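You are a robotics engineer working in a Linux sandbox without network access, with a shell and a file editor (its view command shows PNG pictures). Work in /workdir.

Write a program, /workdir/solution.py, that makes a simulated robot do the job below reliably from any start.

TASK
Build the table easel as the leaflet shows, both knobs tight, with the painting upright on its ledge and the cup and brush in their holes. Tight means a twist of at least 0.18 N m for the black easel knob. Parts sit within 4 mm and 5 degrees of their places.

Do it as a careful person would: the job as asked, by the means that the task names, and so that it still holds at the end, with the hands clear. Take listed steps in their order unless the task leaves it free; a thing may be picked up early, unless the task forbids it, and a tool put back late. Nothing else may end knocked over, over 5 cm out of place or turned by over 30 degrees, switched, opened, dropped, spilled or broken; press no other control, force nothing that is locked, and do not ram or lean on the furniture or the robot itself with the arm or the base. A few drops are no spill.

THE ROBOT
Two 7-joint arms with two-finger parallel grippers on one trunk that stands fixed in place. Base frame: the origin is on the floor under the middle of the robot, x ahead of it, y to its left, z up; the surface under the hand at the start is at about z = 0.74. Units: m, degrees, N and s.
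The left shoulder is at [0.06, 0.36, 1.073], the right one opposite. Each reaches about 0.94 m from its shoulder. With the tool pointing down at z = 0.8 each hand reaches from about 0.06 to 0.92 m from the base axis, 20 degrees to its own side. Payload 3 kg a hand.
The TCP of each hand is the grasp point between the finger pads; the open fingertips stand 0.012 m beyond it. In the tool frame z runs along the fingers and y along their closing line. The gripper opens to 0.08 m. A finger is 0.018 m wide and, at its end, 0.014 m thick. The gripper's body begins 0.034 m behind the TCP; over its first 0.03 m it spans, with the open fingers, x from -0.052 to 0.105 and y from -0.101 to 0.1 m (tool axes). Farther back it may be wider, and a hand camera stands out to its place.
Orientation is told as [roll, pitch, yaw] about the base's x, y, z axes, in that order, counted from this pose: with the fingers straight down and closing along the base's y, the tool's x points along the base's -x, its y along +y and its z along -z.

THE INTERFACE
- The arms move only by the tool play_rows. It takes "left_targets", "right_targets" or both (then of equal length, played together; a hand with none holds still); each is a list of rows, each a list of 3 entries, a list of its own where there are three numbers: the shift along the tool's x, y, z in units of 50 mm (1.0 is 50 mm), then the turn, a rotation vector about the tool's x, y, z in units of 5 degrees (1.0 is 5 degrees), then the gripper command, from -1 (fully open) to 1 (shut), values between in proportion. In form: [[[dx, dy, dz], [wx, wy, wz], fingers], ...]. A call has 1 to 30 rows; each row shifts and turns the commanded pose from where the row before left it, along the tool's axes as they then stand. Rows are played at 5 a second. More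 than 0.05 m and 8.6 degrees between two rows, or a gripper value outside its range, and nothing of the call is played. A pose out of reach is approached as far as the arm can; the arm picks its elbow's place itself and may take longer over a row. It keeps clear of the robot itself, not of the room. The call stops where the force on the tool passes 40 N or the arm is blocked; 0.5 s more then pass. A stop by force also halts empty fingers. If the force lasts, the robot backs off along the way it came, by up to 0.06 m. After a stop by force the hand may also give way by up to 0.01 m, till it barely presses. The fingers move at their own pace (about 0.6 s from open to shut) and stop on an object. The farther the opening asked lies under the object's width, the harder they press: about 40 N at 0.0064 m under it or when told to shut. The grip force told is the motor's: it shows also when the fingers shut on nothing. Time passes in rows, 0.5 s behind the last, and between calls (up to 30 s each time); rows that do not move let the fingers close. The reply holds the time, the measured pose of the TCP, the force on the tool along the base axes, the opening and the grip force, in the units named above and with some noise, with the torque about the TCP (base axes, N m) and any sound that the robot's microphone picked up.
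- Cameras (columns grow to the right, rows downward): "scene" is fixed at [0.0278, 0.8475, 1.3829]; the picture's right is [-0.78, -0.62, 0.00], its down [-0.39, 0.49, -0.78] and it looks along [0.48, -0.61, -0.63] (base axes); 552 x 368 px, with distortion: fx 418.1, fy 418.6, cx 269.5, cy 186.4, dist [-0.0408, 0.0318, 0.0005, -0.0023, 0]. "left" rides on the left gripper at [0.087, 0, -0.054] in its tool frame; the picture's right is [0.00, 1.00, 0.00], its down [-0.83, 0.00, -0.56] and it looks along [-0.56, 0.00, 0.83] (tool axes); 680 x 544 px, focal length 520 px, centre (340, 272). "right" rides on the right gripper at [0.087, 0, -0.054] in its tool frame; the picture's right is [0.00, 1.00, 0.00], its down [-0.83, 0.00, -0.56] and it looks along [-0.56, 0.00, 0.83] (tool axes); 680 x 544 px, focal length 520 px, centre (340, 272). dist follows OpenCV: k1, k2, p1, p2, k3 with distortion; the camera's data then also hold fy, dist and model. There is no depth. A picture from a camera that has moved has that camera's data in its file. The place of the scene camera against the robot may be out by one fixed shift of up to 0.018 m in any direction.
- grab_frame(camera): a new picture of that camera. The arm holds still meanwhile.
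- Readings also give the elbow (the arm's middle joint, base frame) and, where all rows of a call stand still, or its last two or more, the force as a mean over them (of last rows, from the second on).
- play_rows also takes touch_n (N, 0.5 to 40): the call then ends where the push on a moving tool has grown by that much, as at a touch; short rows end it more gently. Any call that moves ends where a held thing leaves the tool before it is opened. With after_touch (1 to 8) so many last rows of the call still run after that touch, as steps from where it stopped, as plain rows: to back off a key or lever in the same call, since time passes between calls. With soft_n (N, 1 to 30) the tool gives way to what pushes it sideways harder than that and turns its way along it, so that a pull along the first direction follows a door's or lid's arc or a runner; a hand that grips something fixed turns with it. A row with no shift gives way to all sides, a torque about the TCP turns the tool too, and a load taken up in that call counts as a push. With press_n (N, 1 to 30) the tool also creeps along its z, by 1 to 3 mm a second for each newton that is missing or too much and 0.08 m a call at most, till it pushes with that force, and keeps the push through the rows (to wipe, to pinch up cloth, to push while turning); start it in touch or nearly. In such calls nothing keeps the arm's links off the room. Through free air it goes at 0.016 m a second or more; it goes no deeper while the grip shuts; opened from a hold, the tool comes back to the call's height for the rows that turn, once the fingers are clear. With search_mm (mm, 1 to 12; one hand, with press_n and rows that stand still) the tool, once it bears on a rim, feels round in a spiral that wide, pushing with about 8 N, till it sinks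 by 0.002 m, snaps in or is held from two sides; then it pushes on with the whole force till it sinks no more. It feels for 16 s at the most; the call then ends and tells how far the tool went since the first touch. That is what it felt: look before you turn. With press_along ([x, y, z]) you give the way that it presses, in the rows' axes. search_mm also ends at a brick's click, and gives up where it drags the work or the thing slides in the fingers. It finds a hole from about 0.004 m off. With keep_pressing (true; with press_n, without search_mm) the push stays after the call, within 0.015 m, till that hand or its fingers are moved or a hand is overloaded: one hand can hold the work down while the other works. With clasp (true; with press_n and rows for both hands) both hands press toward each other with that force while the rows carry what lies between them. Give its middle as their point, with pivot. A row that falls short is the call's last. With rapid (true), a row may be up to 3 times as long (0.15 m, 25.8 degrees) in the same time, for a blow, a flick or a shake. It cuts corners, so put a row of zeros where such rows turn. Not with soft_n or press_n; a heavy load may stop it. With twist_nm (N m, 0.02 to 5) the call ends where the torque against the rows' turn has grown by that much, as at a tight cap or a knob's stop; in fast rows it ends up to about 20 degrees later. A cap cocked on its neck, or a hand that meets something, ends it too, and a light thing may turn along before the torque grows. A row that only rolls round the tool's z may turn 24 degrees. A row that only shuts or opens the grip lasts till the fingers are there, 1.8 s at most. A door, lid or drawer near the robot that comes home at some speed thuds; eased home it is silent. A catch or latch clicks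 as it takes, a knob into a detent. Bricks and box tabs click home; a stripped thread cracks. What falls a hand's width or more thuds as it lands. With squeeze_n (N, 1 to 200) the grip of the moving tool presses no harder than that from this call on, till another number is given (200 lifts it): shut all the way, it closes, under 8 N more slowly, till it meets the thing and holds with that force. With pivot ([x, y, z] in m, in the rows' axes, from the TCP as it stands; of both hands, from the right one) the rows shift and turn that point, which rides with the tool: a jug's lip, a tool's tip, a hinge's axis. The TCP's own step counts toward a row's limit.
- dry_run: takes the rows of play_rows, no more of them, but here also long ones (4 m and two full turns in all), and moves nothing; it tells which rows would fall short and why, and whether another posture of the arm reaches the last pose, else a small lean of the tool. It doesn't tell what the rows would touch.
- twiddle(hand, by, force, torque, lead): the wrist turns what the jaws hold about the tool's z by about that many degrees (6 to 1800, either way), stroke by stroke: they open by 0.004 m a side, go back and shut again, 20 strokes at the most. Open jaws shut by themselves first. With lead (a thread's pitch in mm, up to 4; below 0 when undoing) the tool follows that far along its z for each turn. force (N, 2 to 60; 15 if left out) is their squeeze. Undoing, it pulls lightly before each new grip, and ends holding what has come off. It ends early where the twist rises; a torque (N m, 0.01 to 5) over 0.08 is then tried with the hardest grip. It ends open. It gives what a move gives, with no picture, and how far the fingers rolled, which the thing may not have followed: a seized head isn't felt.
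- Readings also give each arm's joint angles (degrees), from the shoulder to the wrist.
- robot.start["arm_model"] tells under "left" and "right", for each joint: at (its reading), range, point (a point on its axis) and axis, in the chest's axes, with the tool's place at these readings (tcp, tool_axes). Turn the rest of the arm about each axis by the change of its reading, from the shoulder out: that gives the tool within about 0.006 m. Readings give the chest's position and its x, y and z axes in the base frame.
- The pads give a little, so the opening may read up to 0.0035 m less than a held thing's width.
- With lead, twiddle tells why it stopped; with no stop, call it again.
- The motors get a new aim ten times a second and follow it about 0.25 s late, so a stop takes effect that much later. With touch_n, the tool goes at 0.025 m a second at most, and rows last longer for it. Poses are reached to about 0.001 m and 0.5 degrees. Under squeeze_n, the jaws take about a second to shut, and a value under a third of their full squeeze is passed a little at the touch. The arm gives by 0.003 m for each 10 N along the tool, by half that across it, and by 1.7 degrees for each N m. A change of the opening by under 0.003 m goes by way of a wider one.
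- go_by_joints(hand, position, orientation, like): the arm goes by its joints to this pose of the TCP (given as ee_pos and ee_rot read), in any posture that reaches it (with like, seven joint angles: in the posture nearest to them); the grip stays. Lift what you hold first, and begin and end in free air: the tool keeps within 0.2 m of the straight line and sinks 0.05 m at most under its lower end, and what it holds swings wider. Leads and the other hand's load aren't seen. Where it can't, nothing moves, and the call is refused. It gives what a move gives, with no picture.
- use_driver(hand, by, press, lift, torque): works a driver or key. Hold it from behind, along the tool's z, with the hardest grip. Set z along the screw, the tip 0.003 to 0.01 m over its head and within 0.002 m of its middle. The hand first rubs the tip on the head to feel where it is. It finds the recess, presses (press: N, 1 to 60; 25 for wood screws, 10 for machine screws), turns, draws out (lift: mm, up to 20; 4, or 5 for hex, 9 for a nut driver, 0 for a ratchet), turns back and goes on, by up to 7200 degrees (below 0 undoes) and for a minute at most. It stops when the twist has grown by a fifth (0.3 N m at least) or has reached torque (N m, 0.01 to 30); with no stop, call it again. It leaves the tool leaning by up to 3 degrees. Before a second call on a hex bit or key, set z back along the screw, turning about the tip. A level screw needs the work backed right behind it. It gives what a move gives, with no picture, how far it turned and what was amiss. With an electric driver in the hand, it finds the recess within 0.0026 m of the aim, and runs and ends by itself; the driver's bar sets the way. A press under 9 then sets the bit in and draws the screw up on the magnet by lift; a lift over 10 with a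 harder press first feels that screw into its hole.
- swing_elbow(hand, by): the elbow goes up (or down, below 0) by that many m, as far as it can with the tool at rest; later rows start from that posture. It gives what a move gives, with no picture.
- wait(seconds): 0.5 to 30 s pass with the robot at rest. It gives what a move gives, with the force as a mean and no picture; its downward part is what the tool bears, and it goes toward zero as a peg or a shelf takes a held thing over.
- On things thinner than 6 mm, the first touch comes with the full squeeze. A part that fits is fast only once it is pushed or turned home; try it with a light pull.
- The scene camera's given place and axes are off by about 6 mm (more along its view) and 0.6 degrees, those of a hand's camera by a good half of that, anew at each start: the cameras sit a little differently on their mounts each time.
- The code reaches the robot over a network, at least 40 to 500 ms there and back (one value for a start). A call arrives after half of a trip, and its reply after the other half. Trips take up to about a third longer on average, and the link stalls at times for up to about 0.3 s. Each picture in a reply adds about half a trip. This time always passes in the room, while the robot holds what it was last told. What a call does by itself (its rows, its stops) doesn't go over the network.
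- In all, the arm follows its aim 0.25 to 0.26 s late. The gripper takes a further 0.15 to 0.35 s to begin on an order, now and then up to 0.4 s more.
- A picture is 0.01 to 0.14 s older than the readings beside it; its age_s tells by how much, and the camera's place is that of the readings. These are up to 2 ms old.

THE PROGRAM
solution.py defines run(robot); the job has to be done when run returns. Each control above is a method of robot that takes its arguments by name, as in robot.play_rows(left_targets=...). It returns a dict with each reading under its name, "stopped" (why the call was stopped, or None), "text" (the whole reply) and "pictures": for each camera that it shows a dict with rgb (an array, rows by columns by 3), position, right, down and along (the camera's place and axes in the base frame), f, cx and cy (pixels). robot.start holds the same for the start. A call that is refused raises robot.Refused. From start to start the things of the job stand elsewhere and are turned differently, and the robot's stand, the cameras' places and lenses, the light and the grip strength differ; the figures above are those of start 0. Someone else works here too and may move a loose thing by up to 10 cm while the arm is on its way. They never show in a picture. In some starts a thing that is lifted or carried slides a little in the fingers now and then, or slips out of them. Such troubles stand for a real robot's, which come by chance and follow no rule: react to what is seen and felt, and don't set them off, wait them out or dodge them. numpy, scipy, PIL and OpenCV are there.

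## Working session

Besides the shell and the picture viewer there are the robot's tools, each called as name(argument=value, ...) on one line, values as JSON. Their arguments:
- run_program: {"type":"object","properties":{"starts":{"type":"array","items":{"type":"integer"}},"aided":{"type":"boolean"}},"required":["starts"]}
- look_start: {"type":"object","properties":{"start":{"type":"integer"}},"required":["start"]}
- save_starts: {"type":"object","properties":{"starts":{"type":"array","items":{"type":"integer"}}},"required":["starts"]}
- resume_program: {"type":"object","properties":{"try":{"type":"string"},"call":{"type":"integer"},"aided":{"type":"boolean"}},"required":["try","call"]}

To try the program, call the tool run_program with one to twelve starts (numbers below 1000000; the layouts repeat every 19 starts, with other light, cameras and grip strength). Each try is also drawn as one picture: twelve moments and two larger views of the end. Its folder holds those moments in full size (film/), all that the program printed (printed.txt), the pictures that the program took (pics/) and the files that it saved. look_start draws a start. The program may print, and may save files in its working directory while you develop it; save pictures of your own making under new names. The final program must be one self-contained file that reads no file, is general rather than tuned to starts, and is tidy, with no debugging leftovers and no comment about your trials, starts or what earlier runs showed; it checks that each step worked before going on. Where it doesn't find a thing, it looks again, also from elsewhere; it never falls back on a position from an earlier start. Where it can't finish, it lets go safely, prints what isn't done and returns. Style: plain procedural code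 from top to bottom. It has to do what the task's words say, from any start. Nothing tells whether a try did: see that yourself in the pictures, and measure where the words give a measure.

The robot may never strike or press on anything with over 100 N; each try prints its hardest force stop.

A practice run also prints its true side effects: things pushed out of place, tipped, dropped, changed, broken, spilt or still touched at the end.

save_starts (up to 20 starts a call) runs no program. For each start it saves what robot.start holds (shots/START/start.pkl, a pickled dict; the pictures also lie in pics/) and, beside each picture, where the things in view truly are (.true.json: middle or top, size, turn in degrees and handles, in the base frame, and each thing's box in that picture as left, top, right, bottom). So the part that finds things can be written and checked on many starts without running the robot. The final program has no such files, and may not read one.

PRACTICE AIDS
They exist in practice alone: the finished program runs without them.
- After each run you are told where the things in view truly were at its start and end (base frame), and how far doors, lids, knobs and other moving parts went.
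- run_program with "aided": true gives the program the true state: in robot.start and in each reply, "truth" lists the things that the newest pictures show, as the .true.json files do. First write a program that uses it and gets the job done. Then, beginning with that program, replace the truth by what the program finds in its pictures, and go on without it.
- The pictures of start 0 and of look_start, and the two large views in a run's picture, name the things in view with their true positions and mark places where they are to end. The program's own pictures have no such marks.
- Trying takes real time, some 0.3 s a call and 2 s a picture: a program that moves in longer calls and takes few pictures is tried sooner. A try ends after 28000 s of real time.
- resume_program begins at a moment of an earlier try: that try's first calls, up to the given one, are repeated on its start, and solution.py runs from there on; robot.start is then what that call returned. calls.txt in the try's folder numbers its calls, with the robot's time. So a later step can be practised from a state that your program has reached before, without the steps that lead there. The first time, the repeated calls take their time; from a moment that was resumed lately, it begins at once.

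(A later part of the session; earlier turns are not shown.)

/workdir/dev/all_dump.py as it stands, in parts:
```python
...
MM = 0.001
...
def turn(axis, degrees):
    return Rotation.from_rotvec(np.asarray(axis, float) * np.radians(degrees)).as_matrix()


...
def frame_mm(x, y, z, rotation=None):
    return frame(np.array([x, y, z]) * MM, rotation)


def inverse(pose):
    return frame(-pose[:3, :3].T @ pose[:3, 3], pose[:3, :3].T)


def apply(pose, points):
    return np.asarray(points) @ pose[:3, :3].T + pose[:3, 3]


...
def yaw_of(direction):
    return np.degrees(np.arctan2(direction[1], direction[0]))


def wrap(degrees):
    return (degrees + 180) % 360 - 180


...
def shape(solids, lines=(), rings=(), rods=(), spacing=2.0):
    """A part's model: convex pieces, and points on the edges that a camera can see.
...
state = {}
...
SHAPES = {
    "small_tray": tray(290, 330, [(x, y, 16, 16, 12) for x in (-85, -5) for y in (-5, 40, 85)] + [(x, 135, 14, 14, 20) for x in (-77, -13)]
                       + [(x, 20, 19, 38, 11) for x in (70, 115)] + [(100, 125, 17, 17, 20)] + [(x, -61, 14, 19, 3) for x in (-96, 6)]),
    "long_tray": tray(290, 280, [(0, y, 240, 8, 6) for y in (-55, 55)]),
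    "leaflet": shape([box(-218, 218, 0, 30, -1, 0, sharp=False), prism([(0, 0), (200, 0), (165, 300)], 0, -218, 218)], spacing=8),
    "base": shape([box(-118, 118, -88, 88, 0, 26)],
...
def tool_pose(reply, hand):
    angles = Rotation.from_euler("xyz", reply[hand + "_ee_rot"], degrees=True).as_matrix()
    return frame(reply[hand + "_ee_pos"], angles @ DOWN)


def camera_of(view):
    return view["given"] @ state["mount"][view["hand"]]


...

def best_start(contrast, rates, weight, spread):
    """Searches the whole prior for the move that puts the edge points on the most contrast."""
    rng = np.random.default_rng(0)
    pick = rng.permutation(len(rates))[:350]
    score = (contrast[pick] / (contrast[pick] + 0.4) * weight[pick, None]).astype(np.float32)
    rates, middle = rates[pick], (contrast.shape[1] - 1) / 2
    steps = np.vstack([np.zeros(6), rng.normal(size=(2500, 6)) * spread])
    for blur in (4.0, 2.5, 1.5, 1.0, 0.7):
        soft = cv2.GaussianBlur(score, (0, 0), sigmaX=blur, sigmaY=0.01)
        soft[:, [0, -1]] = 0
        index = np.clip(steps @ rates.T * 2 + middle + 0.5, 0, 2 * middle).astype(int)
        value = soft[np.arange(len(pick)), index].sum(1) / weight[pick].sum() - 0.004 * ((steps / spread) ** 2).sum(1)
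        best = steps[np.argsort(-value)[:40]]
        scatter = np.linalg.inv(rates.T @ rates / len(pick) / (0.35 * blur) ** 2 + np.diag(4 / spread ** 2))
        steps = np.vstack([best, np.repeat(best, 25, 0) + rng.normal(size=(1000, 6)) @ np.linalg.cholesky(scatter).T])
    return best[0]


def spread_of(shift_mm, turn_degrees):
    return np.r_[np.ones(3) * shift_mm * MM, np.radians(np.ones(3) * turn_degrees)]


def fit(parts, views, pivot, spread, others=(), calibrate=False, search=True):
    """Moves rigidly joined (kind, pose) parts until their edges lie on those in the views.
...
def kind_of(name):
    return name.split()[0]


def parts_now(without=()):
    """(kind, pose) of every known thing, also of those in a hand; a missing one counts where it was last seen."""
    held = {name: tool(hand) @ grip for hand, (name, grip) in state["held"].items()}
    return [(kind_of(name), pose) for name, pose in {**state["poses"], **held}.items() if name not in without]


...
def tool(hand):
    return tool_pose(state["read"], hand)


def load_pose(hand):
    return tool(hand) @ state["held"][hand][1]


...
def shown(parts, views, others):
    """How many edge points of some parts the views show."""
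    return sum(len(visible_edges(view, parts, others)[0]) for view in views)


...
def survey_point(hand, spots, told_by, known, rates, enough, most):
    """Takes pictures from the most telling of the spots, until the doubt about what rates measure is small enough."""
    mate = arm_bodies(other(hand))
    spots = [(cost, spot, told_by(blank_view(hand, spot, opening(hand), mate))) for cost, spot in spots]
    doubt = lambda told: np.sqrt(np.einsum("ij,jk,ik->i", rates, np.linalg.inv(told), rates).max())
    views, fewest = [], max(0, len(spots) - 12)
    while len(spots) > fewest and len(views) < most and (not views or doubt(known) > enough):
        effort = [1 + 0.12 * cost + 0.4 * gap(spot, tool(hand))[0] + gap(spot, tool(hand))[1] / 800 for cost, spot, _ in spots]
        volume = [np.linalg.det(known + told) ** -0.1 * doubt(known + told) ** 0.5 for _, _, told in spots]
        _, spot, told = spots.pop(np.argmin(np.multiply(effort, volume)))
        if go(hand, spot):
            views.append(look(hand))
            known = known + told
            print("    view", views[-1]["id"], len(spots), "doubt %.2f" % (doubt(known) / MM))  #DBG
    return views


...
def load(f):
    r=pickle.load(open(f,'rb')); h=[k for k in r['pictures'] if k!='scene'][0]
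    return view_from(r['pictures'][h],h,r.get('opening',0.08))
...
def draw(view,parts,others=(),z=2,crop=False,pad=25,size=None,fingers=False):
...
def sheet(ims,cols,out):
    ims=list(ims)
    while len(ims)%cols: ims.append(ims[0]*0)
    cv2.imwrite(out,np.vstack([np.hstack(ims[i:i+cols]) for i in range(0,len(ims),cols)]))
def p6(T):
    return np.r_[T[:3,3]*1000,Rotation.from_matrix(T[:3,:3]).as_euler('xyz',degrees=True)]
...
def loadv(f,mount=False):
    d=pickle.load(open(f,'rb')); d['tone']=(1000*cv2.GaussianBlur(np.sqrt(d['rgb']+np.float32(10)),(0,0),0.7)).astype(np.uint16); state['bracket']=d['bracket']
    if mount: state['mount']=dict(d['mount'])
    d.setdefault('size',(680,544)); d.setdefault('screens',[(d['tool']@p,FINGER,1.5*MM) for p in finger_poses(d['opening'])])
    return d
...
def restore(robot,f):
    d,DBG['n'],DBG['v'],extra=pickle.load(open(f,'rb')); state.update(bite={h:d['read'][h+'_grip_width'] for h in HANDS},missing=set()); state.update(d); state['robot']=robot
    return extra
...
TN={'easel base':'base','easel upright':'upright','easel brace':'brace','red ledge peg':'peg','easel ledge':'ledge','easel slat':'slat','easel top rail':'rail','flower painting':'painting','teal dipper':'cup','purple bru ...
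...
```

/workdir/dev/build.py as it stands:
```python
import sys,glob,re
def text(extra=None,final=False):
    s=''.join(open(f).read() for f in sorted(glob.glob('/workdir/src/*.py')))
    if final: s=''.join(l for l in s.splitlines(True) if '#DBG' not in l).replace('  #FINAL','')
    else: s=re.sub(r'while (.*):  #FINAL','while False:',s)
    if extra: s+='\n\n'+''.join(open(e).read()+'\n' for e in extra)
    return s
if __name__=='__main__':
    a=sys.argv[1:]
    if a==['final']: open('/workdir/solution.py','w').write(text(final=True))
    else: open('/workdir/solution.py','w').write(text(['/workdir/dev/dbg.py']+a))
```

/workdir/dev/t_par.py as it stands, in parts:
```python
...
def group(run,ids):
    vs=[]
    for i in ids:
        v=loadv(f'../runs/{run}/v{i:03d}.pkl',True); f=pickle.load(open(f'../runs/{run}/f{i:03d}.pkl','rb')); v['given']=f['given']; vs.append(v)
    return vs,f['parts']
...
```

```bash
cd /workdir; ls runs/044_start29/pics | sed 's/^[0-9]*_//' | sort | uniq -c; cat runs/044_start29/pics/981_right.json | cut -c1-600; cat src/50_find.py | sed -n 1,200p
```

```text
     60 left.json
     60 left.png
     66 right.json
     66 right.png
      1 scene.json
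      1 scene.png
{"position": [0.4441, -0.2681, 1.0635], "right": [-0.6603, 0.1459, 0.7367], "down": [0.7443, 0.2586, 0.6157], "along": [-0.1007, 0.9549, -0.2794], "f": 520.5, "cx": 340.0, "cy": 272.0, "age_s": 0.084}


# ---------------------------------------------------------------- finding things

def rest(colours, rotation=None, level=0.5, turns=2, body=None, loose=(0.5, 0.5), support=6, tries=1):
    """How a kind of thing lies about: its colours, its attitude, the share of its height at which it is matched,
    how many ways round its outline looks the same, how many of its pieces count, and how far it may be tipped."""
    return {"colours": colours.split(), "rotation": np.eye(3) if rotation is None else rotation, "level": level,
            "turns": turns, "body": body, "loose": loose, "support": support * MM, "tries": tries}


RESTS = {
    "base": [rest("pale", level=0.9, support=0, loose=(0.05, 0.05))],
    "small_tray": [rest("grey black red", level=0.3, support=0, turns=4, body=1, loose=(0.1, 0.1))],
    "long_tray": [rest("grey black dark pale", level=0.3, support=0, turns=4, body=1, loose=(0.1, 0.1))],
    "leaflet": [rest("white pale dark black grey", level=0, support=0, body=1, tries=3)],
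    "ledge": [rest("dark", level=0.4, support=9, loose=(4, 2))],
    "rail": [rest("dark", level=0.8, support=8, turns=1, loose=(12, 2))],
    "upright": [rest("pale", turn(Y, -90), level=0.9, support=12, body=4)],
    "slat": [rest("pale", level=0.7, turns=1)],
    "painting": [rest("paint white", tries=3)],
    "brace": [rest("dark", body=1)],
    "peg": [rest("red", turn(Y, 90), body=1)],
    "brush": [rest("purple", level=0.4, turns=0, loose=(1, 1))],
    "cup": [rest("teal", level=0.7, support=4, turns=0, loose=(3, 3))],
    "knob": [rest(colour, level=0.7, support=4, turns=0, loose=(10, 10), tries=8) for colour in ("dim", "black")],
}

# The attitudes in which a part comes to rest after a fall.
FALLEN = {
    "upright": [np.eye(3)] + [turn(Y, -90) @ turn(Z, angle) for angle in (0, 90, 180, 270)],
    "brace": [turn(Y, 90), turn(Y, -90)],
    "peg": [turn(Y, 90), np.eye(3)],
    "ledge": [turn(X, angle) for angle in (0, -90, 90, 180)],
    "slat": [turn(X, 90)],
    "rail": [np.eye(3), turn(X, 90)],
    "knob": [turn(X, angle) for angle in (0, 90, 180)],
    "painting": [turn(X, 90), turn(X, -90)],
    "brush": [turn(Y, 90)],
    "cup": [turn(X, angle) for angle in (0, 90, 180)],
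}


def to_cells(points):
    return (points[..., :2] - MAP_CORNER)[..., ::-1] / CELL


def outline_mask(points, size, offset=(0, 0)):
    mask = np.zeros(size, np.uint8)
    cv2.fillConvexPoly(mask, cv2.convexHull(np.round(16 * (points + offset)).astype(np.int32)), 1, shift=4)
    return mask


def table_top(views):
    """Which cells of the map are table."""
    green = (colour_map(views, ["table"], state["table"]) > 0.9).astype(np.uint8)
    green = cv2.morphologyEx(green, cv2.MORPH_OPEN, np.ones((7, 7), np.uint8))
    patches = cv2.findContours(green, cv2.RETR_EXTERNAL, cv2.CHAIN_APPROX_SIMPLE)[0]
    patches = [patch for patch in patches if cv2.contourArea(patch) > 1500]
    return outline_mask(cv2.boxPoints(cv2.minAreaRect(np.vstack(patches))), green.shape)


def guesses(kind, lying, views, allowed):
    """The best matches of a thing's outline with the map of its colours, as (score, pose)."""
    corners = SHAPES[kind]["corners"] @ lying["rotation"].T
    body = np.vstack([piece["corners"] for piece in SHAPES[kind]["solids"][:lying["body"]]]) @ lying["rotation"].T
    middle = (body.min(0) + body.max(0)) / 2 * (1, 1, 0) + corners[:, 2].min() * Z
    floor = state["table"] + lying["support"]
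    plan = colour_map(views, lying["colours"], floor + lying["level"] * np.ptp(corners[:, 2]))
    rows, columns = np.nonzero(allowed)
    radius = int(np.linalg.norm((body - middle)[:, :2], axis=1).max() / CELL) + 7
    yaws = [0] if lying["turns"] == 0 else np.arange(0, 180, np.clip(200 / radius, 3, 12))
    top, left = max(0, rows.min() - 10), max(0, columns.min() - 10)
    plan = (plan * allowed)[top:rows.max() + 10, left:columns.max() + 10]
    best, best_yaw = np.full_like(plan, -1), np.zeros_like(plan)
    for yaw in yaws:
        inside = outline_mask(((body - middle) @ turn(Z, yaw).T)[:, 1::-1] / CELL, (2 * radius + 1,) * 2, (radius, radius))
        around = cv2.dilate(inside, cv2.getStructuringElement(cv2.MORPH_ELLIPSE, (11, 11))) - cv2.dilate(inside, np.ones((3, 3), np.uint8))
        score = cv2.filter2D(plan, -1, (inside / inside.sum() - 0.8 * around / around.sum()).astype(np.float32), borderType=cv2.BORDER_CONSTANT)
        best_yaw[score > best] = yaw
        best = np.maximum(best, score)
    found = []
    for _ in range(lying["tries"]):
        row, column = np.unravel_index(best.argmax(), best.shape)
        pose = frame((*MAP_CORNER + CELL * np.array([row + top, column + left]), floor), turn(Z, float(best_yaw[row, column])))
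        for quarter in range(max(1, lying["turns"])):
            found.append((best[row, column], pose @ frame(rotation=turn(Z, 360 * quarter / max(1, lying["turns"]))) @ frame(-middle, lying["rotation"])))
        cv2.circle(best, (int(column), int(row)), max(12, radius // 6), -1, -1)
    return found


def pivot_of(kind, pose):
    """The middle of a thing, with the axes turned about the vertical as the thing is."""
    flat = [axis for axis in pose[:3, :3].T if abs(axis[2]) < 0.75]
    extent = np.ptp(SHAPES[kind]["corners"] @ pose[:3, :3].T @ np.array(flat).T, axis=0)
    return frame(apply(pose, SHAPES[kind]["middle"]), turn(Z, yaw_of(flat[extent.argmax()])))


def refined(kind, pose, views, spread, others, search=True):
    move, quality, _ = fit([(kind, pose)], views, pivot_of(kind, pose), spread, others, search=search)
    return move @ pose, quality


def free_cells(without, supports):
    """The table's cells that no known thing covers, other than these kinds of supports."""
    allowed = state["top"].copy()
    for kind, pose in parts_now(without):
        if not kind.endswith(supports):
            allowed[outline_mask(to_cells(apply(pose, SHAPES[kind]["corners"])), allowed.shape) > 0] = 0
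    return allowed


def flower_share(pose, views):
    """How much more paint the views show on the painting's front than on its back."""
    points = apply(pose, np.array([(x, 0, z) for x in np.linspace(-45, 45, 7) for z in np.linspace(30, 140, 7)]) * MM)
    balance = 0.0
    for view in views:
        pixels, local = project(view, points)
        pixels = pixels[in_picture(view, pixels, local)].astype(int)
        facing = unit(points.mean(0) - camera_of(view)[:3, 3]) @ pose[:3, 1]
        balance += facing * colour_shares(view)["paint"][pixels[:, 1], pixels[:, 0]].sum(dtype=float)
    return balance


def search(name, views, within=None, fallen=False):
    """Looks for a thing on the table, or within an outline; returns its pose and how well it matches."""
    kind = kind_of(name)
    without = [name, *state["missing"]] + [part for part in state["poses"] if name == "base" and part in PLACES]
    others = [part for part in parts_now(without) if "tray" not in part[0]]
    allowed = free_cells(without, ("tray",) * (RESTS[kind][0]["support"] > 0) + ("base",) * fallen)
    if within is not None:
        allowed &= outline_mask(to_cells(within), allowed.shape)
    lyings = RESTS[kind] + [{**lying, "rotation": rotation, "support": support, "loose": (8, 8), "turns": 2, "tries": 2}
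                            for lying in RESTS[kind] for rotation in FALLEN.get(kind, []) * fallen for support in (4 * MM, 18 * MM)]
    results = [(0.0, None)]
    holder = [(0.5, state["poses"]["small_tray"] @ PAINTING_HOLDER @ frame(rotation=turn(Z, angle))) for angle in (0, 180) if kind == "painting"]
    for lying in lyings if allowed.any() else []:
        spread = spread_of([3, 3, 4 if lying["support"] else 0.5], [*lying["loose"], 2.5])
        for score, pose in guesses(kind, lying, views, allowed) + holder * (lying is lyings[0]):
            if score > 0.1 and (kind != "painting" or flower_share(pose, views) >= 0):
                pose, quality = refined(kind, pose, views, spread, others)
                results.append((quality * score ** 0.5, pose))
                print("   ", name, round(float(score), 2), round(quality, 2), p6(pose)) if DBG.get("verbose") else 0  #DBG
    value, pose = max(results, key=lambda result: result[0])
    return pose, value
```

```bash
cd /workdir/dev; export OMP_NUM_THREADS=1 OPENBLAS_NUM_THREADS=1; cat env.py; cat > ev.py <<'E'
from env import *
import glob,re
def events(pattern='044_*'):
    for run in sorted(glob.glob('/workdir/runs/'+pattern)):
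        L=open(run+'/dev.txt').read().split('\n'); ids=[]
        for i,l in enumerate(L):
            m=re.match(r'\s+anchor (\d+)',l)
            if m:
                if not re.match(r'\s+anchor',L[i-1]): ids=[]
                ids.append(int(m.group(1)))
            m=re.match(r'\s+load (\S+(?: \d| astray| \w+ astray)?) (\d\.\d\d)',l)
            if m and 'knob' not in l and ids:
                n=0; ok=None
                for k in L[i+1:]:
                    if re.match(r'\s+(hop|touch)',k): n+=1
                    if k.startswith('=='): ok='done' in k; break
                yield dict(run=run,ids=list(ids),name=m.group(1),q=float(m.group(2)),tries=n,ok=ok,line=l); ids=[]
def setup(e):
    cs=sorted(glob.glob(e['run']+'/c*.pkl')); restore(None,cs[0])
    views=[]
    for i in e['ids']:
        v=loadv(e['run']+'/v%03d.pkl'%i,True); f=pickle.load(open(e['run']+'/f%03d.pkl'%i,'rb')); v['raw']=v['given']; v['given']=f['given']; views.append(v)
    state['poses']=f['poses']; state['held']=dict(f['held']); state['read']=dict(state['read'],**v['read'])
    hand=list(f['held'])[0]
    return hand,views,v['held'][hand][1],f['held'][hand][1]
if __name__=='__main__':
    for e in events():
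        hand,views,g0,g1=setup(e); kind=kind_of(e['name'])
        n=shown([(kind,tool(hand)@g1)],views,parts_now([e['name']]))
        print(e['run'][-2:],e['ids'][0],len(views),kind,e['q'],n,'tries',e['tries'],'OK' if e['ok'] else 'BAD',p6(g1@inverse(g0)).round(1))
E
python3 ev.py | awk '{printf "%s\n",$0}' | sort -k4,4 -s | sed 's/  */ /g' | cut -c1-90
```

```text
import sys,re,glob,time; sys.path.insert(0,'/workdir/dev')
import build
exec(compile(build.text(['/workdir/dev/dbg.py']),'/workdir/dev/all_dump.py','exec'))
open('/workdir/dev/all_dump.py','w').write(build.text(['/workdir/dev/dbg.py']))
19 38 3 brace 0.95 317 tries 1 OK [-3. 0.1 -2.2 -0.1 1.9 -0. ]
19 48 3 brace 0.94 256 tries 1 OK [-1.7 -1.3 -0.3 0.4 1. -0.2]
22 60 3 brace 0.93 346 tries 1 OK [-1.4 -2.2 1.7 -0.1 1.4 0.1]
22 70 3 brace 0.86 315 tries 1 OK [-0.5 1.3 -0.2 -0.3 2.8 -0.1]
24 44 3 brace 0.97 233 tries 1 OK [ 3. 0.6 0.7 -0.2 -2.2 0.1]
24 55 3 brace 0.99 282 tries 1 OK [ 0.1 -0.5 -3.6 -0.3 2.1 0.3]
25 38 3 brace 0.97 306 tries 1 OK [ 0.4 -3.1 -2.5 0.1 1.6 -0.1]
25 48 3 brace 0.95 295 tries 2 OK [-1.6 -0.8 -0.8 -0.1 1.2 -0. ]
28 41 3 brace 0.93 287 tries 1 OK [-1.4 -0.2 -1.2 0.2 1.5 -0.1]
28 52 3 brace 0.92 330 tries 1 OK [-2.2 1. -1.5 -0.4 -0.5 0.2]
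29 39 3 brace 0.94 318 tries 1 OK [ 0.6 0.6 -1.2 -0. 0.4 -0. ]
29 49 3 brace 0.89 415 tries 2 OK [-0.8 0. -2.2 0.3 0.7 -0.5]
30 38 3 brace 0.94 273 tries 1 OK [ 0.7 -0.4 0.8 -0.2 0.2 0.2]
30 48 3 brace 0.85 380 tries 1 OK [-0.4 0.8 -1.2 0.1 0.5 0. ]
31 41 3 brace 0.88 276 tries 1 OK [ 1.2 -1. -2. -0. 1.6 -0.1]
31 52 3 brace 0.9 294 tries 1 OK [-3.5 -1.1 -1.8 -0.4 2.2 0.4]
34 38 3 brace 0.94 383 tries 1 OK [-0.3 -0.3 0.1 -0.2 0.5 -0.5]
34 48 3 brace 0.85 226 tries 1 OK [-3.7 1.5 -1.3 -0.3 0.2 0.7]
37 40 3 brace 0.85 375 tries 1 OK [-2.8 -1.7 -2. 0.1 1.1 0.6]
37 51 3 brace 0.93 229 tries 1 OK [ 0.7 -0.1 -1.3 -0. -0.2 0.1]
22 167 3 brush 0.92 421 tries 1 OK [-2.4 -1.2 -0.4 -0.2 0.4 -0. ]
25 131 3 brush 0.94 425 tries 1 OK [-2.5 3. 0.3 -0.2 -0.1 0. ]
30 142 3 brush 0.91 432 tries 1 OK [-1. 0.4 0.1 -0.1 0.8 -0.1]
31 148 3 brush 0.85 412 tries 1 OK [-0.9 4. -1.1 -1.1 1.2 0. ]
34 145 3 brush 0.8 410 tries 1 BAD [ 0.3 -1.3 0.1 -0.8 -0.4 0.4]
22 176 3 cup 0.91 314 tries 1 OK [-0.4 -1.7 -0.4 -0.2 0.2 -0.5]
24 159 3 cup 0.91 247 tries 1 OK [ 0.5 1. -1.7 -0.2 3.1 0.1]
25 140 3 cup 0.94 289 tries 1 OK [ 1.7 2.5 -2.4 -0.4 1.2 -0.4]
30 151 3 cup 0.79 297 tries 1 OK [-2.1 -3.2 0. 0.1 -0.8 -0.5]
31 157 3 cup 0.93 284 tries 1 OK [-0.1 0.9 -1.7 0.3 0.9 -0.1]
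34 168 3 cup 0.9 236 tries 1 OK [ 2.4 -0.6 -2.7 -0. -0.1 -0.6]
22 97 3 ledge 0.91 1264 tries 2 OK [-1. -0.2 -1.6 1.3 -0. -0.4]
24 81 3 ledge 0.93 1293 tries 2 OK [-1.4 -0.6 -1. -0.3 -0.2 0.3]
25 72 3 ledge 0.94 1152 tries 13 BAD [ 0.8 0.9 -1.2 1.1 0.5 -0.1]
25 75 3 ledge 0.96 1166 tries 9 OK [ 0.2 0.1 -0.1 -0.2 0.6 0. ]
29 79 3 ledge 0.91 1341 tries 2 OK [ 2.5 0. -0.8 1.1 -0.2 -0. ]
30 72 3 ledge 0.95 1262 tries 2 OK [-0.2 0.2 -0.1 0.8 -0.2 -0.1]
31 79 3 ledge 0.87 1328 tries 5 OK [ 1.5 1.5 -1.1 1. 0.2 0. ]
34 74 3 ledge 0.86 1376 tries 2 OK [ 0.8 -1.3 -1. 0.7 -0. -0.5]
22 160 3 painting 0.92 458 tries 2 OK [ 0.9 -1.5 1.3 -0.4 -0.1 -0.8]
24 144 3 painting 0.97 431 tries 1 OK [-0.3 0.3 -0.1 0.4 0.4 -0.1]
25 123 3 painting 0.98 554 tries 1 OK [ 0.8 1. -0.2 0. 0.1 -0. ]
30 135 3 painting 0.94 550 tries 1 OK [-1.6 -2. -1.3 -0. -0.1 -0.5]
31 140 3 painting 0.78 574 tries 1 OK [-0.1 1.5 -1.9 1. -0.6 -0.2]
34 138 3 painting 0.89 643 tries 1 OK [-0.3 -0.1 -3.1 -0. -0.1 0.2]
19 56 3 peg 0.89 168 tries 1 OK [ 0.3 -0.8 -0.4 0.1 -0.7 0.1]
19 67 3 peg 0.91 13 tries 13 BAD [-1.5 -0.5 -3.5 -0.1 1.1 0.1]
19 70 3 peg 0.56 45 tries 13 BAD [ -0.9 0.5 0.4 0. -21.8 0.1]
22 78 3 peg 0.96 170 tries 1 OK [0.5 1.5 1.5 0. 0.5 0.1]
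22 89 3 peg 1.0 12 tries 2 OK [ 1. -0.2 -0.7 -0.1 0. -0.1]
24 62 3 peg 0.95 157 tries 1 OK [-0.1 -1. -1.1 0.1 0.1 -0.2]
24 73 3 peg 0.94 212 tries 1 OK [ 1.8 0.6 -0.5 0.1 -3. 0.1]
25 56 3 peg 0.83 171 tries 1 OK [ 0.3 0.6 -1. 0.1 -0.1 0. ]
25 64 3 peg 0.97 157 tries 1 OK [-1.8 -0.6 1.4 0. 0. -0.1]
28 63 3 peg 0.96 151 tries 1 OK [-1. 0.6 -1.2 0.1 -0.7 0.1]
28 74 3 peg 1.0 24 tries 1 BAD [ 3.5 0.7 1.1 -0.2 -19.2 0.1]
28 77 3 peg 0.83 43 tries 2 BAD [ 1.3 -1.5 -6. 0.1 6.9 0. ]
28 80 3 peg 0.84 24 tries 2 BAD [-0.4 0.1 2.5 0.2 2.1 0.3]
28 90 3 peg 0.46 45 tries 1 BAD [ -0.6 0.4 -9.4 -0.1 -20.9 0.1]
29 60 3 peg 0.94 203 tries 1 OK [ 1.2 2.1 0.8 0.1 -1.7 0.1]
29 71 3 peg 0.89 202 tries 3 OK [-0.3 0.6 0.7 -0. -1.2 0. ]
30 56 3 peg 0.83 167 tries 1 OK [-0.8 -0.8 -0.2 0.1 0.9 -0. ]
30 64 3 peg 0.92 191 tries 3 OK [-0.2 0.5 -0.6 0.2 0.3 0.2]
31 60 3 peg 0.87 162 tries 1 OK [-2.4 -1.9 -1. 0.2 -0.3 -0.1]
31 71 3 peg 0.97 118 tries 7 OK [ 0.4 2.2 -0.6 -0. -0.8 -0.1]
34 56 3 peg 0.94 175 tries 1 OK [-0.8 -0.8 2.3 -0. -0.5 0.1]
34 67 2 peg 1.0 15 tries 1 OK [ 0.3 -0. 0.6 0. 1. -0. ]
37 58 3 peg 0.94 177 tries 3 BAD [-0.2 1.6 2.5 -0.1 -1.1 0.1]
37 79 1 peg 0.94 68 tries 5 OK [-1.6 -0.2 0.9 0. 4.6 -0. ]
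22 130 3 rail 0.97 491 tries 2 OK [ 0.2 -0.6 -1.3 -1. -0. 0. ]
24 118 3 rail 0.99 685 tries 2 OK [-2.8 -1.3 -0.8 -1.7 0. 0. ]
25 103 3 rail 0.95 710 tries 2 OK [-0.9 0.8 0.5 0.5 -0.1 -0.1]
29 116 3 rail 0.87 642 tries 13 BAD [ 4.4 -0.3 -0.1 -0.3 -0.6 -0.6]
29 119 3 rail 0.94 704 tries 13 BAD [-2.4 0.2 0.5 -0.7 0.2 0.3]
29 122 3 rail 0.95 702 tries 13 BAD [-1. 0.1 0. -0.3 0.3 0.1]
30 106 3 rail 0.85 334 tries 2 OK [-0.8 -1. 0. -0. 0.4 -0.2]
31 113 3 rail 0.92 595 tries 3 OK [ 0.1 0.7 0.1 -1.6 0.1 0.1]
34 111 3 rail 0.88 751 tries 6 OK [ 3.1 -0.7 -0.6 0.3 -1.2 -0.5]
22 104 3 slat 0.93 519 tries 2 OK [ 0.5 -0.8 -1.8 0.5 0.1 -0. ]
22 115 3 slat 0.93 520 tries 2 OK [ 1.4 -1. -1.2 0.5 0.2 -0.2]
22 123 2 slat 0.99 220 tries 2 OK [ 0.8 -0. -0.7 0.2 0. -0.2]
24 88 3 slat 0.98 504 tries 2 OK [-0.8 -0.2 -0.4 -1. 0.2 -0.4]
24 99 3 slat 0.96 516 tries 2 OK [-1.3 -1.4 -0.3 -1.4 0.2 -0.9]
24 110 3 slat 0.9 606 tries 2 OK [ 2.2 0. 0.2 1.5 -0.1 -0.1]
25 82 3 slat 0.9 515 tries 2 OK [-1. 0. -1.8 -0.4 0.8 0.4]
25 93 3 slat 0.91 514 tries 2 OK [-0.5 0.5 -1.7 -0.7 0.7 0. ]
29 86 3 slat 0.91 493 tries 2 OK [-0.2 0.1 -1. 0.2 -0.3 0.9]
29 97 3 slat 0.96 544 tries 3 OK [ 2.6 -0.6 6. 1.2 -0.7 -0.4]
29 108 3 slat 0.93 408 tries 2 OK [ 5.1 -0.4 0.5 -0.9 -0.4 -0.2]
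30 79 3 slat 0.89 519 tries 2 OK [-0.2 -1.4 -1.2 -0.1 0.6 -0.2]
30 90 3 slat 0.9 509 tries 2 OK [-0.9 -1. -0.7 -0.1 0.2 -0.1]
30 98 3 slat 0.94 621 tries 2 OK [-0.5 -1.2 -1.1 -0. 0.4 0. ]
31 86 3 slat 0.93 462 tries 2 OK [-1.7 -0.8 -1.8 1. -0.4 0.2]
31 97 3 slat 0.92 465 tries 2 OK [-1.2 -0.1 -2.3 1.7 -0. 0.1]
31 105 3 slat 0.9 625 tries 2 OK [-2.7 -1.1 -0.5 -0.3 -0.5 -0.2]
34 81 3 slat 0.91 462 tries 2 OK [-2.3 1.1 -2.4 0.3 0.1 -0.5]
34 92 3 slat 0.93 480 tries 2 OK [-1.7 2.5 -2.9 1.4 0.3 0.3]
34 103 3 slat 0.85 421 tries 2 OK [ 0.9 -0.4 -0.5 -0.3 0.5 -0.6]
19 28 3 upright 1.0 840 tries 1 OK [ 0.1 0.9 1. 0.1 -0.2 0.3]
22 46 2 upright 1.0 279 tries 3 BAD [-1.5 1.2 -0.6 1.2 0.4 0.4]
22 48 1 upright 0.98 225 tries 3 BAD [-1. -1.1 0.8 0.1 -1. 0.3]
22 49 1 upright 0.99 224 tries 2 OK [ 0.7 -1.2 0.9 -0. -1.3 0.1]
23 20 1 upright 0.89 344 tries 3 BAD [ 3.3 0.9 4.8 -0.1 -0.3 0.4]
24 23 3 upright 1.0 724 tries 1 OK [ 0.1 -0.2 0.7 0.2 -0.3 -0.3]
24 34 3 upright 0.97 921 tries 1 OK [-0.7 -0.8 0.1 0.2 -0.3 -0.5]
25 28 3 upright 0.96 875 tries 1 OK [ 3. 0.6 -2. -0. 0.1 -0.6]
28 31 3 upright 0.97 844 tries 1 OK [-1.1 -0.4 0.1 -0.9 -0.4 -0.6]
29 20 2 upright 0.99 702 tries 1 OK [ 0.9 -0.9 1.7 -0.7 -0.2 0.4]
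29 29 3 upright 0.94 876 tries 1 OK [ 1.6 -1. -1.1 -0.6 -0.5 -0.2]
30 28 3 upright 0.89 682 tries 1 OK [-0.6 1.1 -0.3 -0. -0. -0.3]
31 23 1 upright 0.9 362 tries 1 OK [ 0.9 -2.3 2.8 -0.7 0.7 0.4]
31 28 3 upright 0.93 844 tries 1 OK [ 0.3 0.8 -1.7 -0.5 -0.2 -0.7]
34 28 3 upright 0.95 802 tries 1 OK [-1.1 -0.4 -0.8 -0.4 -0.4 0. ]
37 23 3 upright 0.87 938 tries 1 OK [ 0.7 -0.7 0.4 1. 0.2 -0.7]
37 30 3 upright 0.8 910 tries 1 OK [-2. 0.1 0.7 -0.1 -0.1 0.1]
```

```bash
cd /workdir/dev; export OMP_NUM_THREADS=1 OPENBLAS_NUM_THREADS=1; cat > t_lev.py <<'E'
from ev import *
import env,sys
G=env.__dict__
old=best_start
def new_start(contrast, rates, weight, spread, mix=0.3):
    rng = np.random.default_rng(0)
    sway = weight * np.einsum("ij,jk,ik->i", rates, np.linalg.inv(rates.T @ (rates * weight[:, None]) / 25 + np.diag(spread ** -2)), rates)
    pick = np.searchsorted(np.cumsum(sway/sway.sum()*(1-mix)+mix*weight/weight.sum()), (np.arange(350) + 0.5) / 350)
    score = (contrast[pick] / (contrast[pick] + 0.4)).astype(np.float32)
    rates, middle = rates[pick], (contrast.shape[1] - 1) / 2
    steps = np.vstack([np.zeros(6), rng.normal(size=(2500, 6)) * spread])
    for blur in (4.0, 2.5, 1.5, 1.0, 0.7):
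        soft = cv2.GaussianBlur(score, (0, 0), sigmaX=blur, sigmaY=0.01)
        soft[:, [0, -1]] = 0
        index = np.clip(steps @ rates.T * 2 + middle + 0.5, 0, 2 * middle).astype(int)
        value = soft[np.arange(len(pick)), index].mean(1) - 0.004 * ((steps / spread) ** 2).sum(1)
        best = steps[np.argsort(-value)[:40]]
        scatter = np.linalg.inv(rates.T @ rates / len(pick) / (0.35 * blur) ** 2 + np.diag(4 / spread ** 2))
        steps = np.vstack([best, np.repeat(best, 25, 0) + rng.normal(size=(1000, 6)) @ np.linalg.cholesky(scatter).T])
    return best[0]
kinds=sys.argv[1].split(',')
for e in events():
    kind=kind_of(e['name'])
    if kind not in kinds: continue
    hand,views,g0,g1=setup(e); T=tool(hand); others=parts_now([e['name']]); lead=SHAPES[kind]['corners']
    spread=spread_of([3, 1.5, 3], [0.4, 3, 0.4] if kind in ("brace", "peg", "cup") else [1, 3, 1.5])
    out=[]
    for f in (old,new_start,lambda *a:new_start(*a,mix=0)):
        G['best_start']=f; res=[]
        for dx,dz,ry in ((0,0,0),(5,2,2),(-5,2,-2),(-4,4,3),(6,0,-3)):
            start=T@frame_mm(dx,0,dz,turn(Y,ry))@g1
            move,q,_=fit([(kind,start)],views,T,spread,others)
            d=inverse(T)@move@start@inverse(g1)
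            res.append(np.linalg.norm(apply(d@g1,lead)-apply(g1,lead),axis=1).max()/MM)
        out.append(' '.join('%.1f'%r for r in res))
    print(e['run'][-2:],e['ids'][0],kind,' | '.join(out))
E
time python3 t_lev.py rail,ledge
```

```text
22 97 ledge 0.1 0.0 0.1 0.0 0.0 | 0.0 0.0 0.1 0.1 0.0 | 0.0 0.1 0.0 0.0 0.0
22 130 rail 0.2 0.3 0.3 0.2 0.3 | 0.2 0.3 0.3 0.2 0.2 | 0.2 0.2 0.3 0.2 0.3
24 81 ledge 0.0 0.1 0.0 0.0 0.1 | 0.0 0.1 0.0 0.0 0.1 | 0.0 0.1 0.0 0.0 0.1
24 118 rail 0.1 0.1 0.1 0.1 0.1 | 0.1 0.1 0.1 0.1 0.1 | 0.1 0.1 0.1 0.1 0.1
25 72 ledge 0.1 0.1 0.1 0.1 0.1 | 0.1 0.1 0.0 0.1 0.1 | 0.0 0.2 0.1 0.1 0.1
25 75 ledge 0.0 0.0 0.0 0.0 0.0 | 0.0 0.0 0.0 0.1 0.0 | 0.0 0.1 0.0 0.0 0.1
25 103 rail 0.0 0.1 0.1 0.1 0.1 | 0.0 0.1 0.1 0.1 0.1 | 0.0 0.1 0.1 0.1 0.1
29 79 ledge 0.0 0.1 0.0 0.0 0.1 | 0.0 0.1 0.1 0.0 0.1 | 0.0 0.1 0.0 0.0 0.1
29 116 rail 0.1 0.2 0.1 0.0 0.3 | 0.1 0.2 0.0 0.0 0.2 | 0.1 0.2 0.1 0.1 0.2
29 119 rail 0.1 0.5 0.5 0.8 0.5 | 0.7 0.5 0.8 0.8 0.3 | 0.7 0.7 0.8 0.7 0.7
29 122 rail 0.0 0.1 0.1 0.1 0.1 | 0.0 0.1 0.1 0.1 0.1 | 0.0 0.1 0.1 0.1 0.1
30 72 ledge 0.0 0.0 0.0 0.0 0.0 | 0.0 0.0 0.0 0.0 0.0 | 0.0 0.0 0.0 0.0 0.0
30 106 rail 0.2 0.3 0.2 0.2 0.3 | 0.2 0.3 0.2 0.2 0.3 | 0.2 0.1 0.2 0.2 0.3
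31 79 ledge 0.0 0.0 0.0 0.0 0.0 | 0.0 0.0 0.0 0.0 0.0 | 0.0 0.0 0.0 0.0 0.0
31 113 rail 0.1 0.1 0.1 0.1 0.1 | 0.1 0.1 0.1 0.1 0.1 | 0.1 0.1 0.1 0.1 0.1
34 74 ledge 0.0 0.0 0.0 0.0 0.0 | 0.0 0.0 0.0 0.0 0.0 | 0.0 0.0 0.0 0.0 0.0
34 111 rail 0.1 0.1 0.1 0.1 0.1 | 0.1 0.1 0.1 0.1 0.1 | 0.1 0.1 0.1 0.0 0.1
real	0m17.055s
user	0m16.735s
sys	0m0.280s
```

```bash
cd /workdir/dev; export OMP_NUM_THREADS=1 OPENBLAS_NUM_THREADS=1; cat > t_v.py <<'E'
from ev import *
for e in events('044_start29'):
    if e['ids'][0] not in (116,119,122): continue
    hand,views,g0,g1=setup(e); T=tool(hand); B=state['poses']['base']; others=parts_now([e['name']])
    print('before',p6(inverse(B)@T@g0),'after',p6(inverse(B)@T@g1))
    for v in views:
        move,q,d=fit([('rail',T@g0)],[v],T,spread_of([6,1.5,3],[1,3,1.5]),others)
        print(v['id'],'eye',p6(inverse(B)@camera_of(v))[:3],'%.2f'%q,p6(inverse(B)@move@T@g0),d[:3]*1000, 'tool',p6(inverse(B)@tool_pose(v['read'],hand)))
    if e['ids'][0]==116: sheet([draw(v,[('rail',T@g1)],others,crop=True,size=600) for v in views],3,'a.png')
E
python3 t_v.py
```

```text
before [ -3.06  19.9  235.88  -0.09  -0.28   0.64] after [ -7.32  19.8  236.21   0.18  -0.9    1.26]
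116 eye [269.39 163.   331.22] 0.99 [-11.41  17.71 234.83  -0.18  -0.81   0.77] [1.03 0.56 0.38] tool [ -23.41   20.12  250.78 -179.91    0.28 -179.36]
117 eye [189.92 257.63 325.18] 1.00 [ -4.63  17.64 235.65  -0.48  -0.27  -0.34] [0.53 0.78 0.27] tool [ -23.61   20.14  250.68 -179.91    0.28 -179.36]
118 eye [298.27  32.25 326.81] 0.99 [ -7.62  20.45 235.77  -0.47  -0.76   0.78] [1.2  0.26 0.34] tool [ -23.13   19.7   250.78 -179.91    0.28 -179.36]
before [ -4.56  19.37 234.46   0.09  -0.01   0.42] after [ -2.18  19.6  233.86   0.75   0.22   0.07]
119 eye [262.55 161.78 325.91] 0.99 [ -6.46  16.71 232.1    0.05   0.54  -0.33] [0.88 0.53 0.36] tool [ -20.14   19.63  249.29 -179.81   -0.62  179.8 ]
120 eye [298.77  34.69 326.7 ] 0.99 [ -4.75  19.69 233.24  -0.49   0.6   -0.16] [1.03 0.21 0.34] tool [ -20.13   19.83  249.19 -179.81   -0.62  179.8 ]
121 eye [177.98 259.54 327.41] 0.99 [ -3.65  16.38 232.77   0.29  -0.07   0.45] [0.45 0.79 0.3 ] tool [ -20.15   19.53  249.29 -179.81   -0.62  179.8 ]
before [ -3.88  20.24 235.38   0.15  -0.18   0.12] after [ -2.93  20.37 235.25   0.49   0.07   0.03]
122 eye [265.4  158.   323.04] 0.99 [ -7.49  17.63 233.7   -0.27   0.49  -0.52] [0.93 0.53 0.35] tool [ -22.05   20.42  250.78 -179.22   -0.21  179.75]
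123 eye [299.74  34.69 322.88] 0.96 [ -5.48  20.79 235.8   -0.58   0.98  -0.4 ] [1.07 0.22 0.32] tool [ -22.04   20.52  250.78 -179.22   -0.21  179.75]
124 eye [183.47 259.8  330.61] 0.98 [ -4.43  16.36 233.9   -0.16   0.07  -0.1 ] [0.49 0.79 0.31] tool [ -21.95   20.32  250.68 -179.22   -0.21  179.85]
```

View /workdir/dev/a.png

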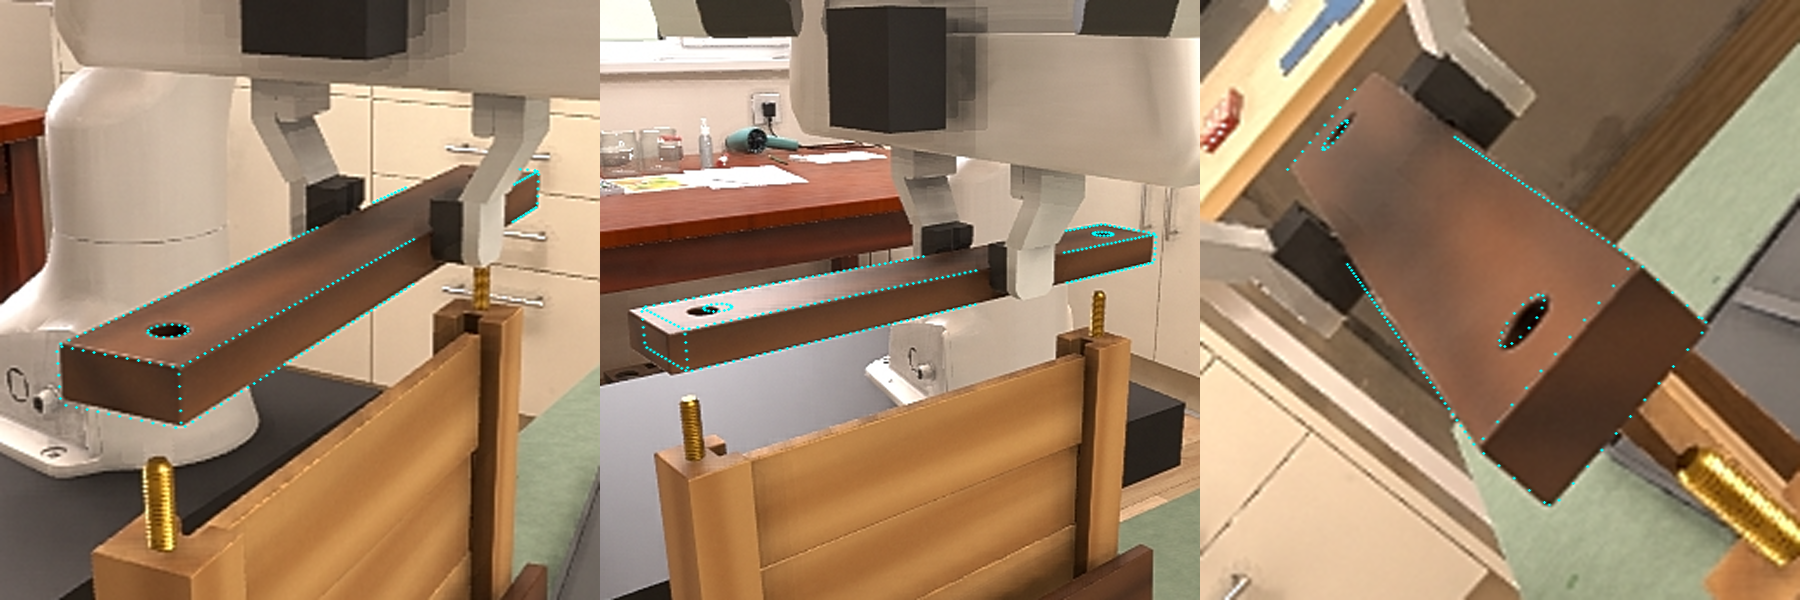

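```bash
cd /workdir/dev; export OMP_NUM_THREADS=1 OPENBLAS_NUM_THREADS=1; cat > t_held.py <<'E'
from env import *
import glob,sys
for cf in sorted(glob.glob('/workdir/runs/%s/c*.pkl'%sys.argv[1])):
    restore(None,cf)
    if not state['held']: continue
    tr=state['read'].get('truth') or []; tr=tr['things'] if isinstance(tr,dict) else tr
    B=state['poses']['base']; h=list(state['held'])[0]; kind=kind_of(state['held'][h][0])
    p=load_pose(h); m=apply(inverse(B)@p,SHAPES[kind]['middle'])
    c=[(np.linalg.norm(apply(inverse(B),t['centre'])-m),k) for k,t in enumerate(tr) if TN.get(t['name'])==kind]
    if not c: continue
    t=tr[min(c)[1]]
    s='%s %s %s est %s err %s yaw %.1f tilt %s'%(cf[-12:-4],h,kind,(m*1000).round(1),((m-apply(inverse(B),t['centre']))*1000).round(1),wrap(2*(t['yaw']-yaw_of(p[:3,0])))/2,t['tilt'])
    for g in ('upright left','upright right'):
        if g in state['poses']:
            m=apply(inverse(B)@state['poses'][g],SHAPES['upright']['middle'])
            c=[m-apply(inverse(B),t['centre']) for t in tr if TN.get(t['name'])=='upright']
            if c: s+=' %s %s'%(g[8],(min(c,key=np.linalg.norm)*1000).round(1)[:2])
    b=[t for t in tr if t['name']=='easel base']
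    if b: s+=' base %s'%(-apply(inverse(B),b[0]['centre'])*1000).round(1)[:2]
    print(cf.split('/')[-2][-2:],s)
E
python3 t_held.py '044_*'
```

```text
19 19/c0494 left peg est [127.5  20.7  61.2] err [ 3.3 -2.6  3.2] yaw -4.6 tilt 86 l [-0.2 -0.1] r [ 1.6 -0.1] base [ 1.2 -0.2]
19 19/c0584 left peg est [126.7  19.5  60.2] err [ 6.2  1.8 -3.8] yaw 27.4 tilt 106 l [-0.6  0.2] r [ 1.1 -0.3] base [ 0.7 -0.1]
22 22/c0309 left upright est [ 87.6  23.9 144.3] err [-1.4 -0.1  0.3] yaw -0.9 tilt 2 l [ 0.7 -1.7] base [ 2.2 -2.5]
22 22/c0341 left upright est [ 88.   25.1 144.2] err [-1.9 -2.  -1.8] yaw -0.5 tilt 3 l [ 1.2 -1.3] base [ 2.6 -2.4]
23 23/c0105 left upright est [-81.5  19.4 144.4] err [-6.6  0.7 -0.6] yaw 0.5 tilt 1 base [ 0.4 -0.8]
23 23/c0133 left upright est [-83.   18.7 144.4] err [-8.   0.1 -0.6] yaw 0.6 tilt 2 base [ 0.4 -0.8]
23 23/c0162 left upright est [-82.3  18.5 145. ] err [-9.3  0.7 -1. ] yaw 0.5 tilt 3 base [ 0.4 -0.8]
24 24/c1031 left knob est [ 88.7  18.9 241.8] err [-0.   0.4  0.8] yaw 81.0 tilt 1 l [-1.7  1.8] r [-1.1 -0.3] base [-1.   0.8]
24 24/c1117 left knob est [ 89.4  17.3 241.8] err [0.2 0.2 0.7] yaw 81.2 tilt 1 l [-1.7  1.8] r [-0.6 -0.2] base [-1.   0.8]
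24 24/c1195 left knob est [ 88.2  18.5 242.5] err [-0.6  0.   1.4] yaw 80.2 tilt 0 l [-1.7  1.8] r [-1.3 -0.2] base [-1.   0.8]
25 25/c0523 left ledge est [ -0.2   8.4 232.1] err [-0.8  0.9  1.1] yaw 0.3 tilt 2 l [-3.7 -1.1] r [-1.8  0.8] base [-2.3 -1.2]
28 28/c0506 left peg est [124.1  20.8  62.6] err [-0.3  3.2 -5.4] yaw 62.0 tilt 106 l [-1.7 -0.3] r [-0.7  0.9] base [-0.2 -1. ]
28 28/c0540 left peg est [121.7  22.5  59.5] err [ 0.6 -1.8  2.4] yaw 59.4 tilt 98 l [ 2.1 -0.6] r [ 3.3 -1. ] base [ 4.5 -1.4]
29 29/c0429 right peg est [ 64.5 166.2  53.4] err [ 0.7  0.5 -0.6] yaw -4.0 tilt 89 l [-1.7  0.2] r [-0.8  0.8] base [0.9 0.8]
29 29/c0912 left rail est [ -3.4  20.  239.2] err [-4.7  0.3  0.2] yaw -0.8 tilt 2 l [0.3 0.6] r [-2.4  0.9] base [0.7 1.2]
29 29/c1017 left rail est [ -3.6  19.6 238.7] err [-2.8  0.3 -0.3] yaw -0.5 tilt 2 l [1.3 1.2] r [-0.3  1. ] base [1.7 1.6]
29 29/c1118 left rail est [ -4.5  19.1 238.7] err [-1.5  0.6 -0.4] yaw -0.6 tilt 2 l [2.  0.9] r [0.9 1.1] base [1.9 1.5]
30 30/c0985 left knob est [ 89.   21.2 241.3] err [-0.3 -0.   0.3] yaw -9.3 tilt 0 l [0.8 0.3] r [-0.5 -0.3] base [ 1.5 -0.4]
30 30/c1071 left knob est [ 86.8  25.2 241.8] err [ 1.5  1.  -0.3] yaw -8.6 tilt 0 l [0.8 0.3] r [ 1.2 -0.1] base [ 1.5 -0.4]
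30 30/c1168 left knob est [ 88.2  24.4 241. ] err [ 1.9  0.2 -0.1] yaw -7.6 tilt 0 l [0.8 0.3] r [ 0.4 -0.5] base [ 1.5 -0.4]
31 31/c1056 right knob est [ 84.5  23.6 241.9] err [171.8   0.4  19.2] yaw 10.5 tilt 0 l [-1.  -0.4] r [-0.   0.4] base [-0.2 -1.3]
31 31/c1142 right knob est [ 86.  20. 242.] err [173.4  -4.2  19.3] yaw 81.7 tilt 0 l [-1.  -0.4] r [-1.6 -0.7] base [-0.2 -1.3]
31 31/c1232 right knob est [ 87.1  20.  242.1] err [174.5  -4.2  19.5] yaw -84.7 tilt 0 l [-1.  -0.4] r [ 0.4 -0.1] base [-0.2 -1.3]
34 34/c0990 right knob est [ 85.3  20.4 243.1] err [-1.9  1.1  0.9] yaw -70.4 tilt 0 l [ 0.3 -1.6] r [-0.8  0.2] base [ 1.6 -0.7]
34 34/c1077 right knob est [ 86.8  20.5 242.7] err [-2.3  0.7  0.6] yaw -71.2 tilt 0 l [ 0.3 -1.6] r [0.8 0.7] base [ 1.6 -0.7]
```

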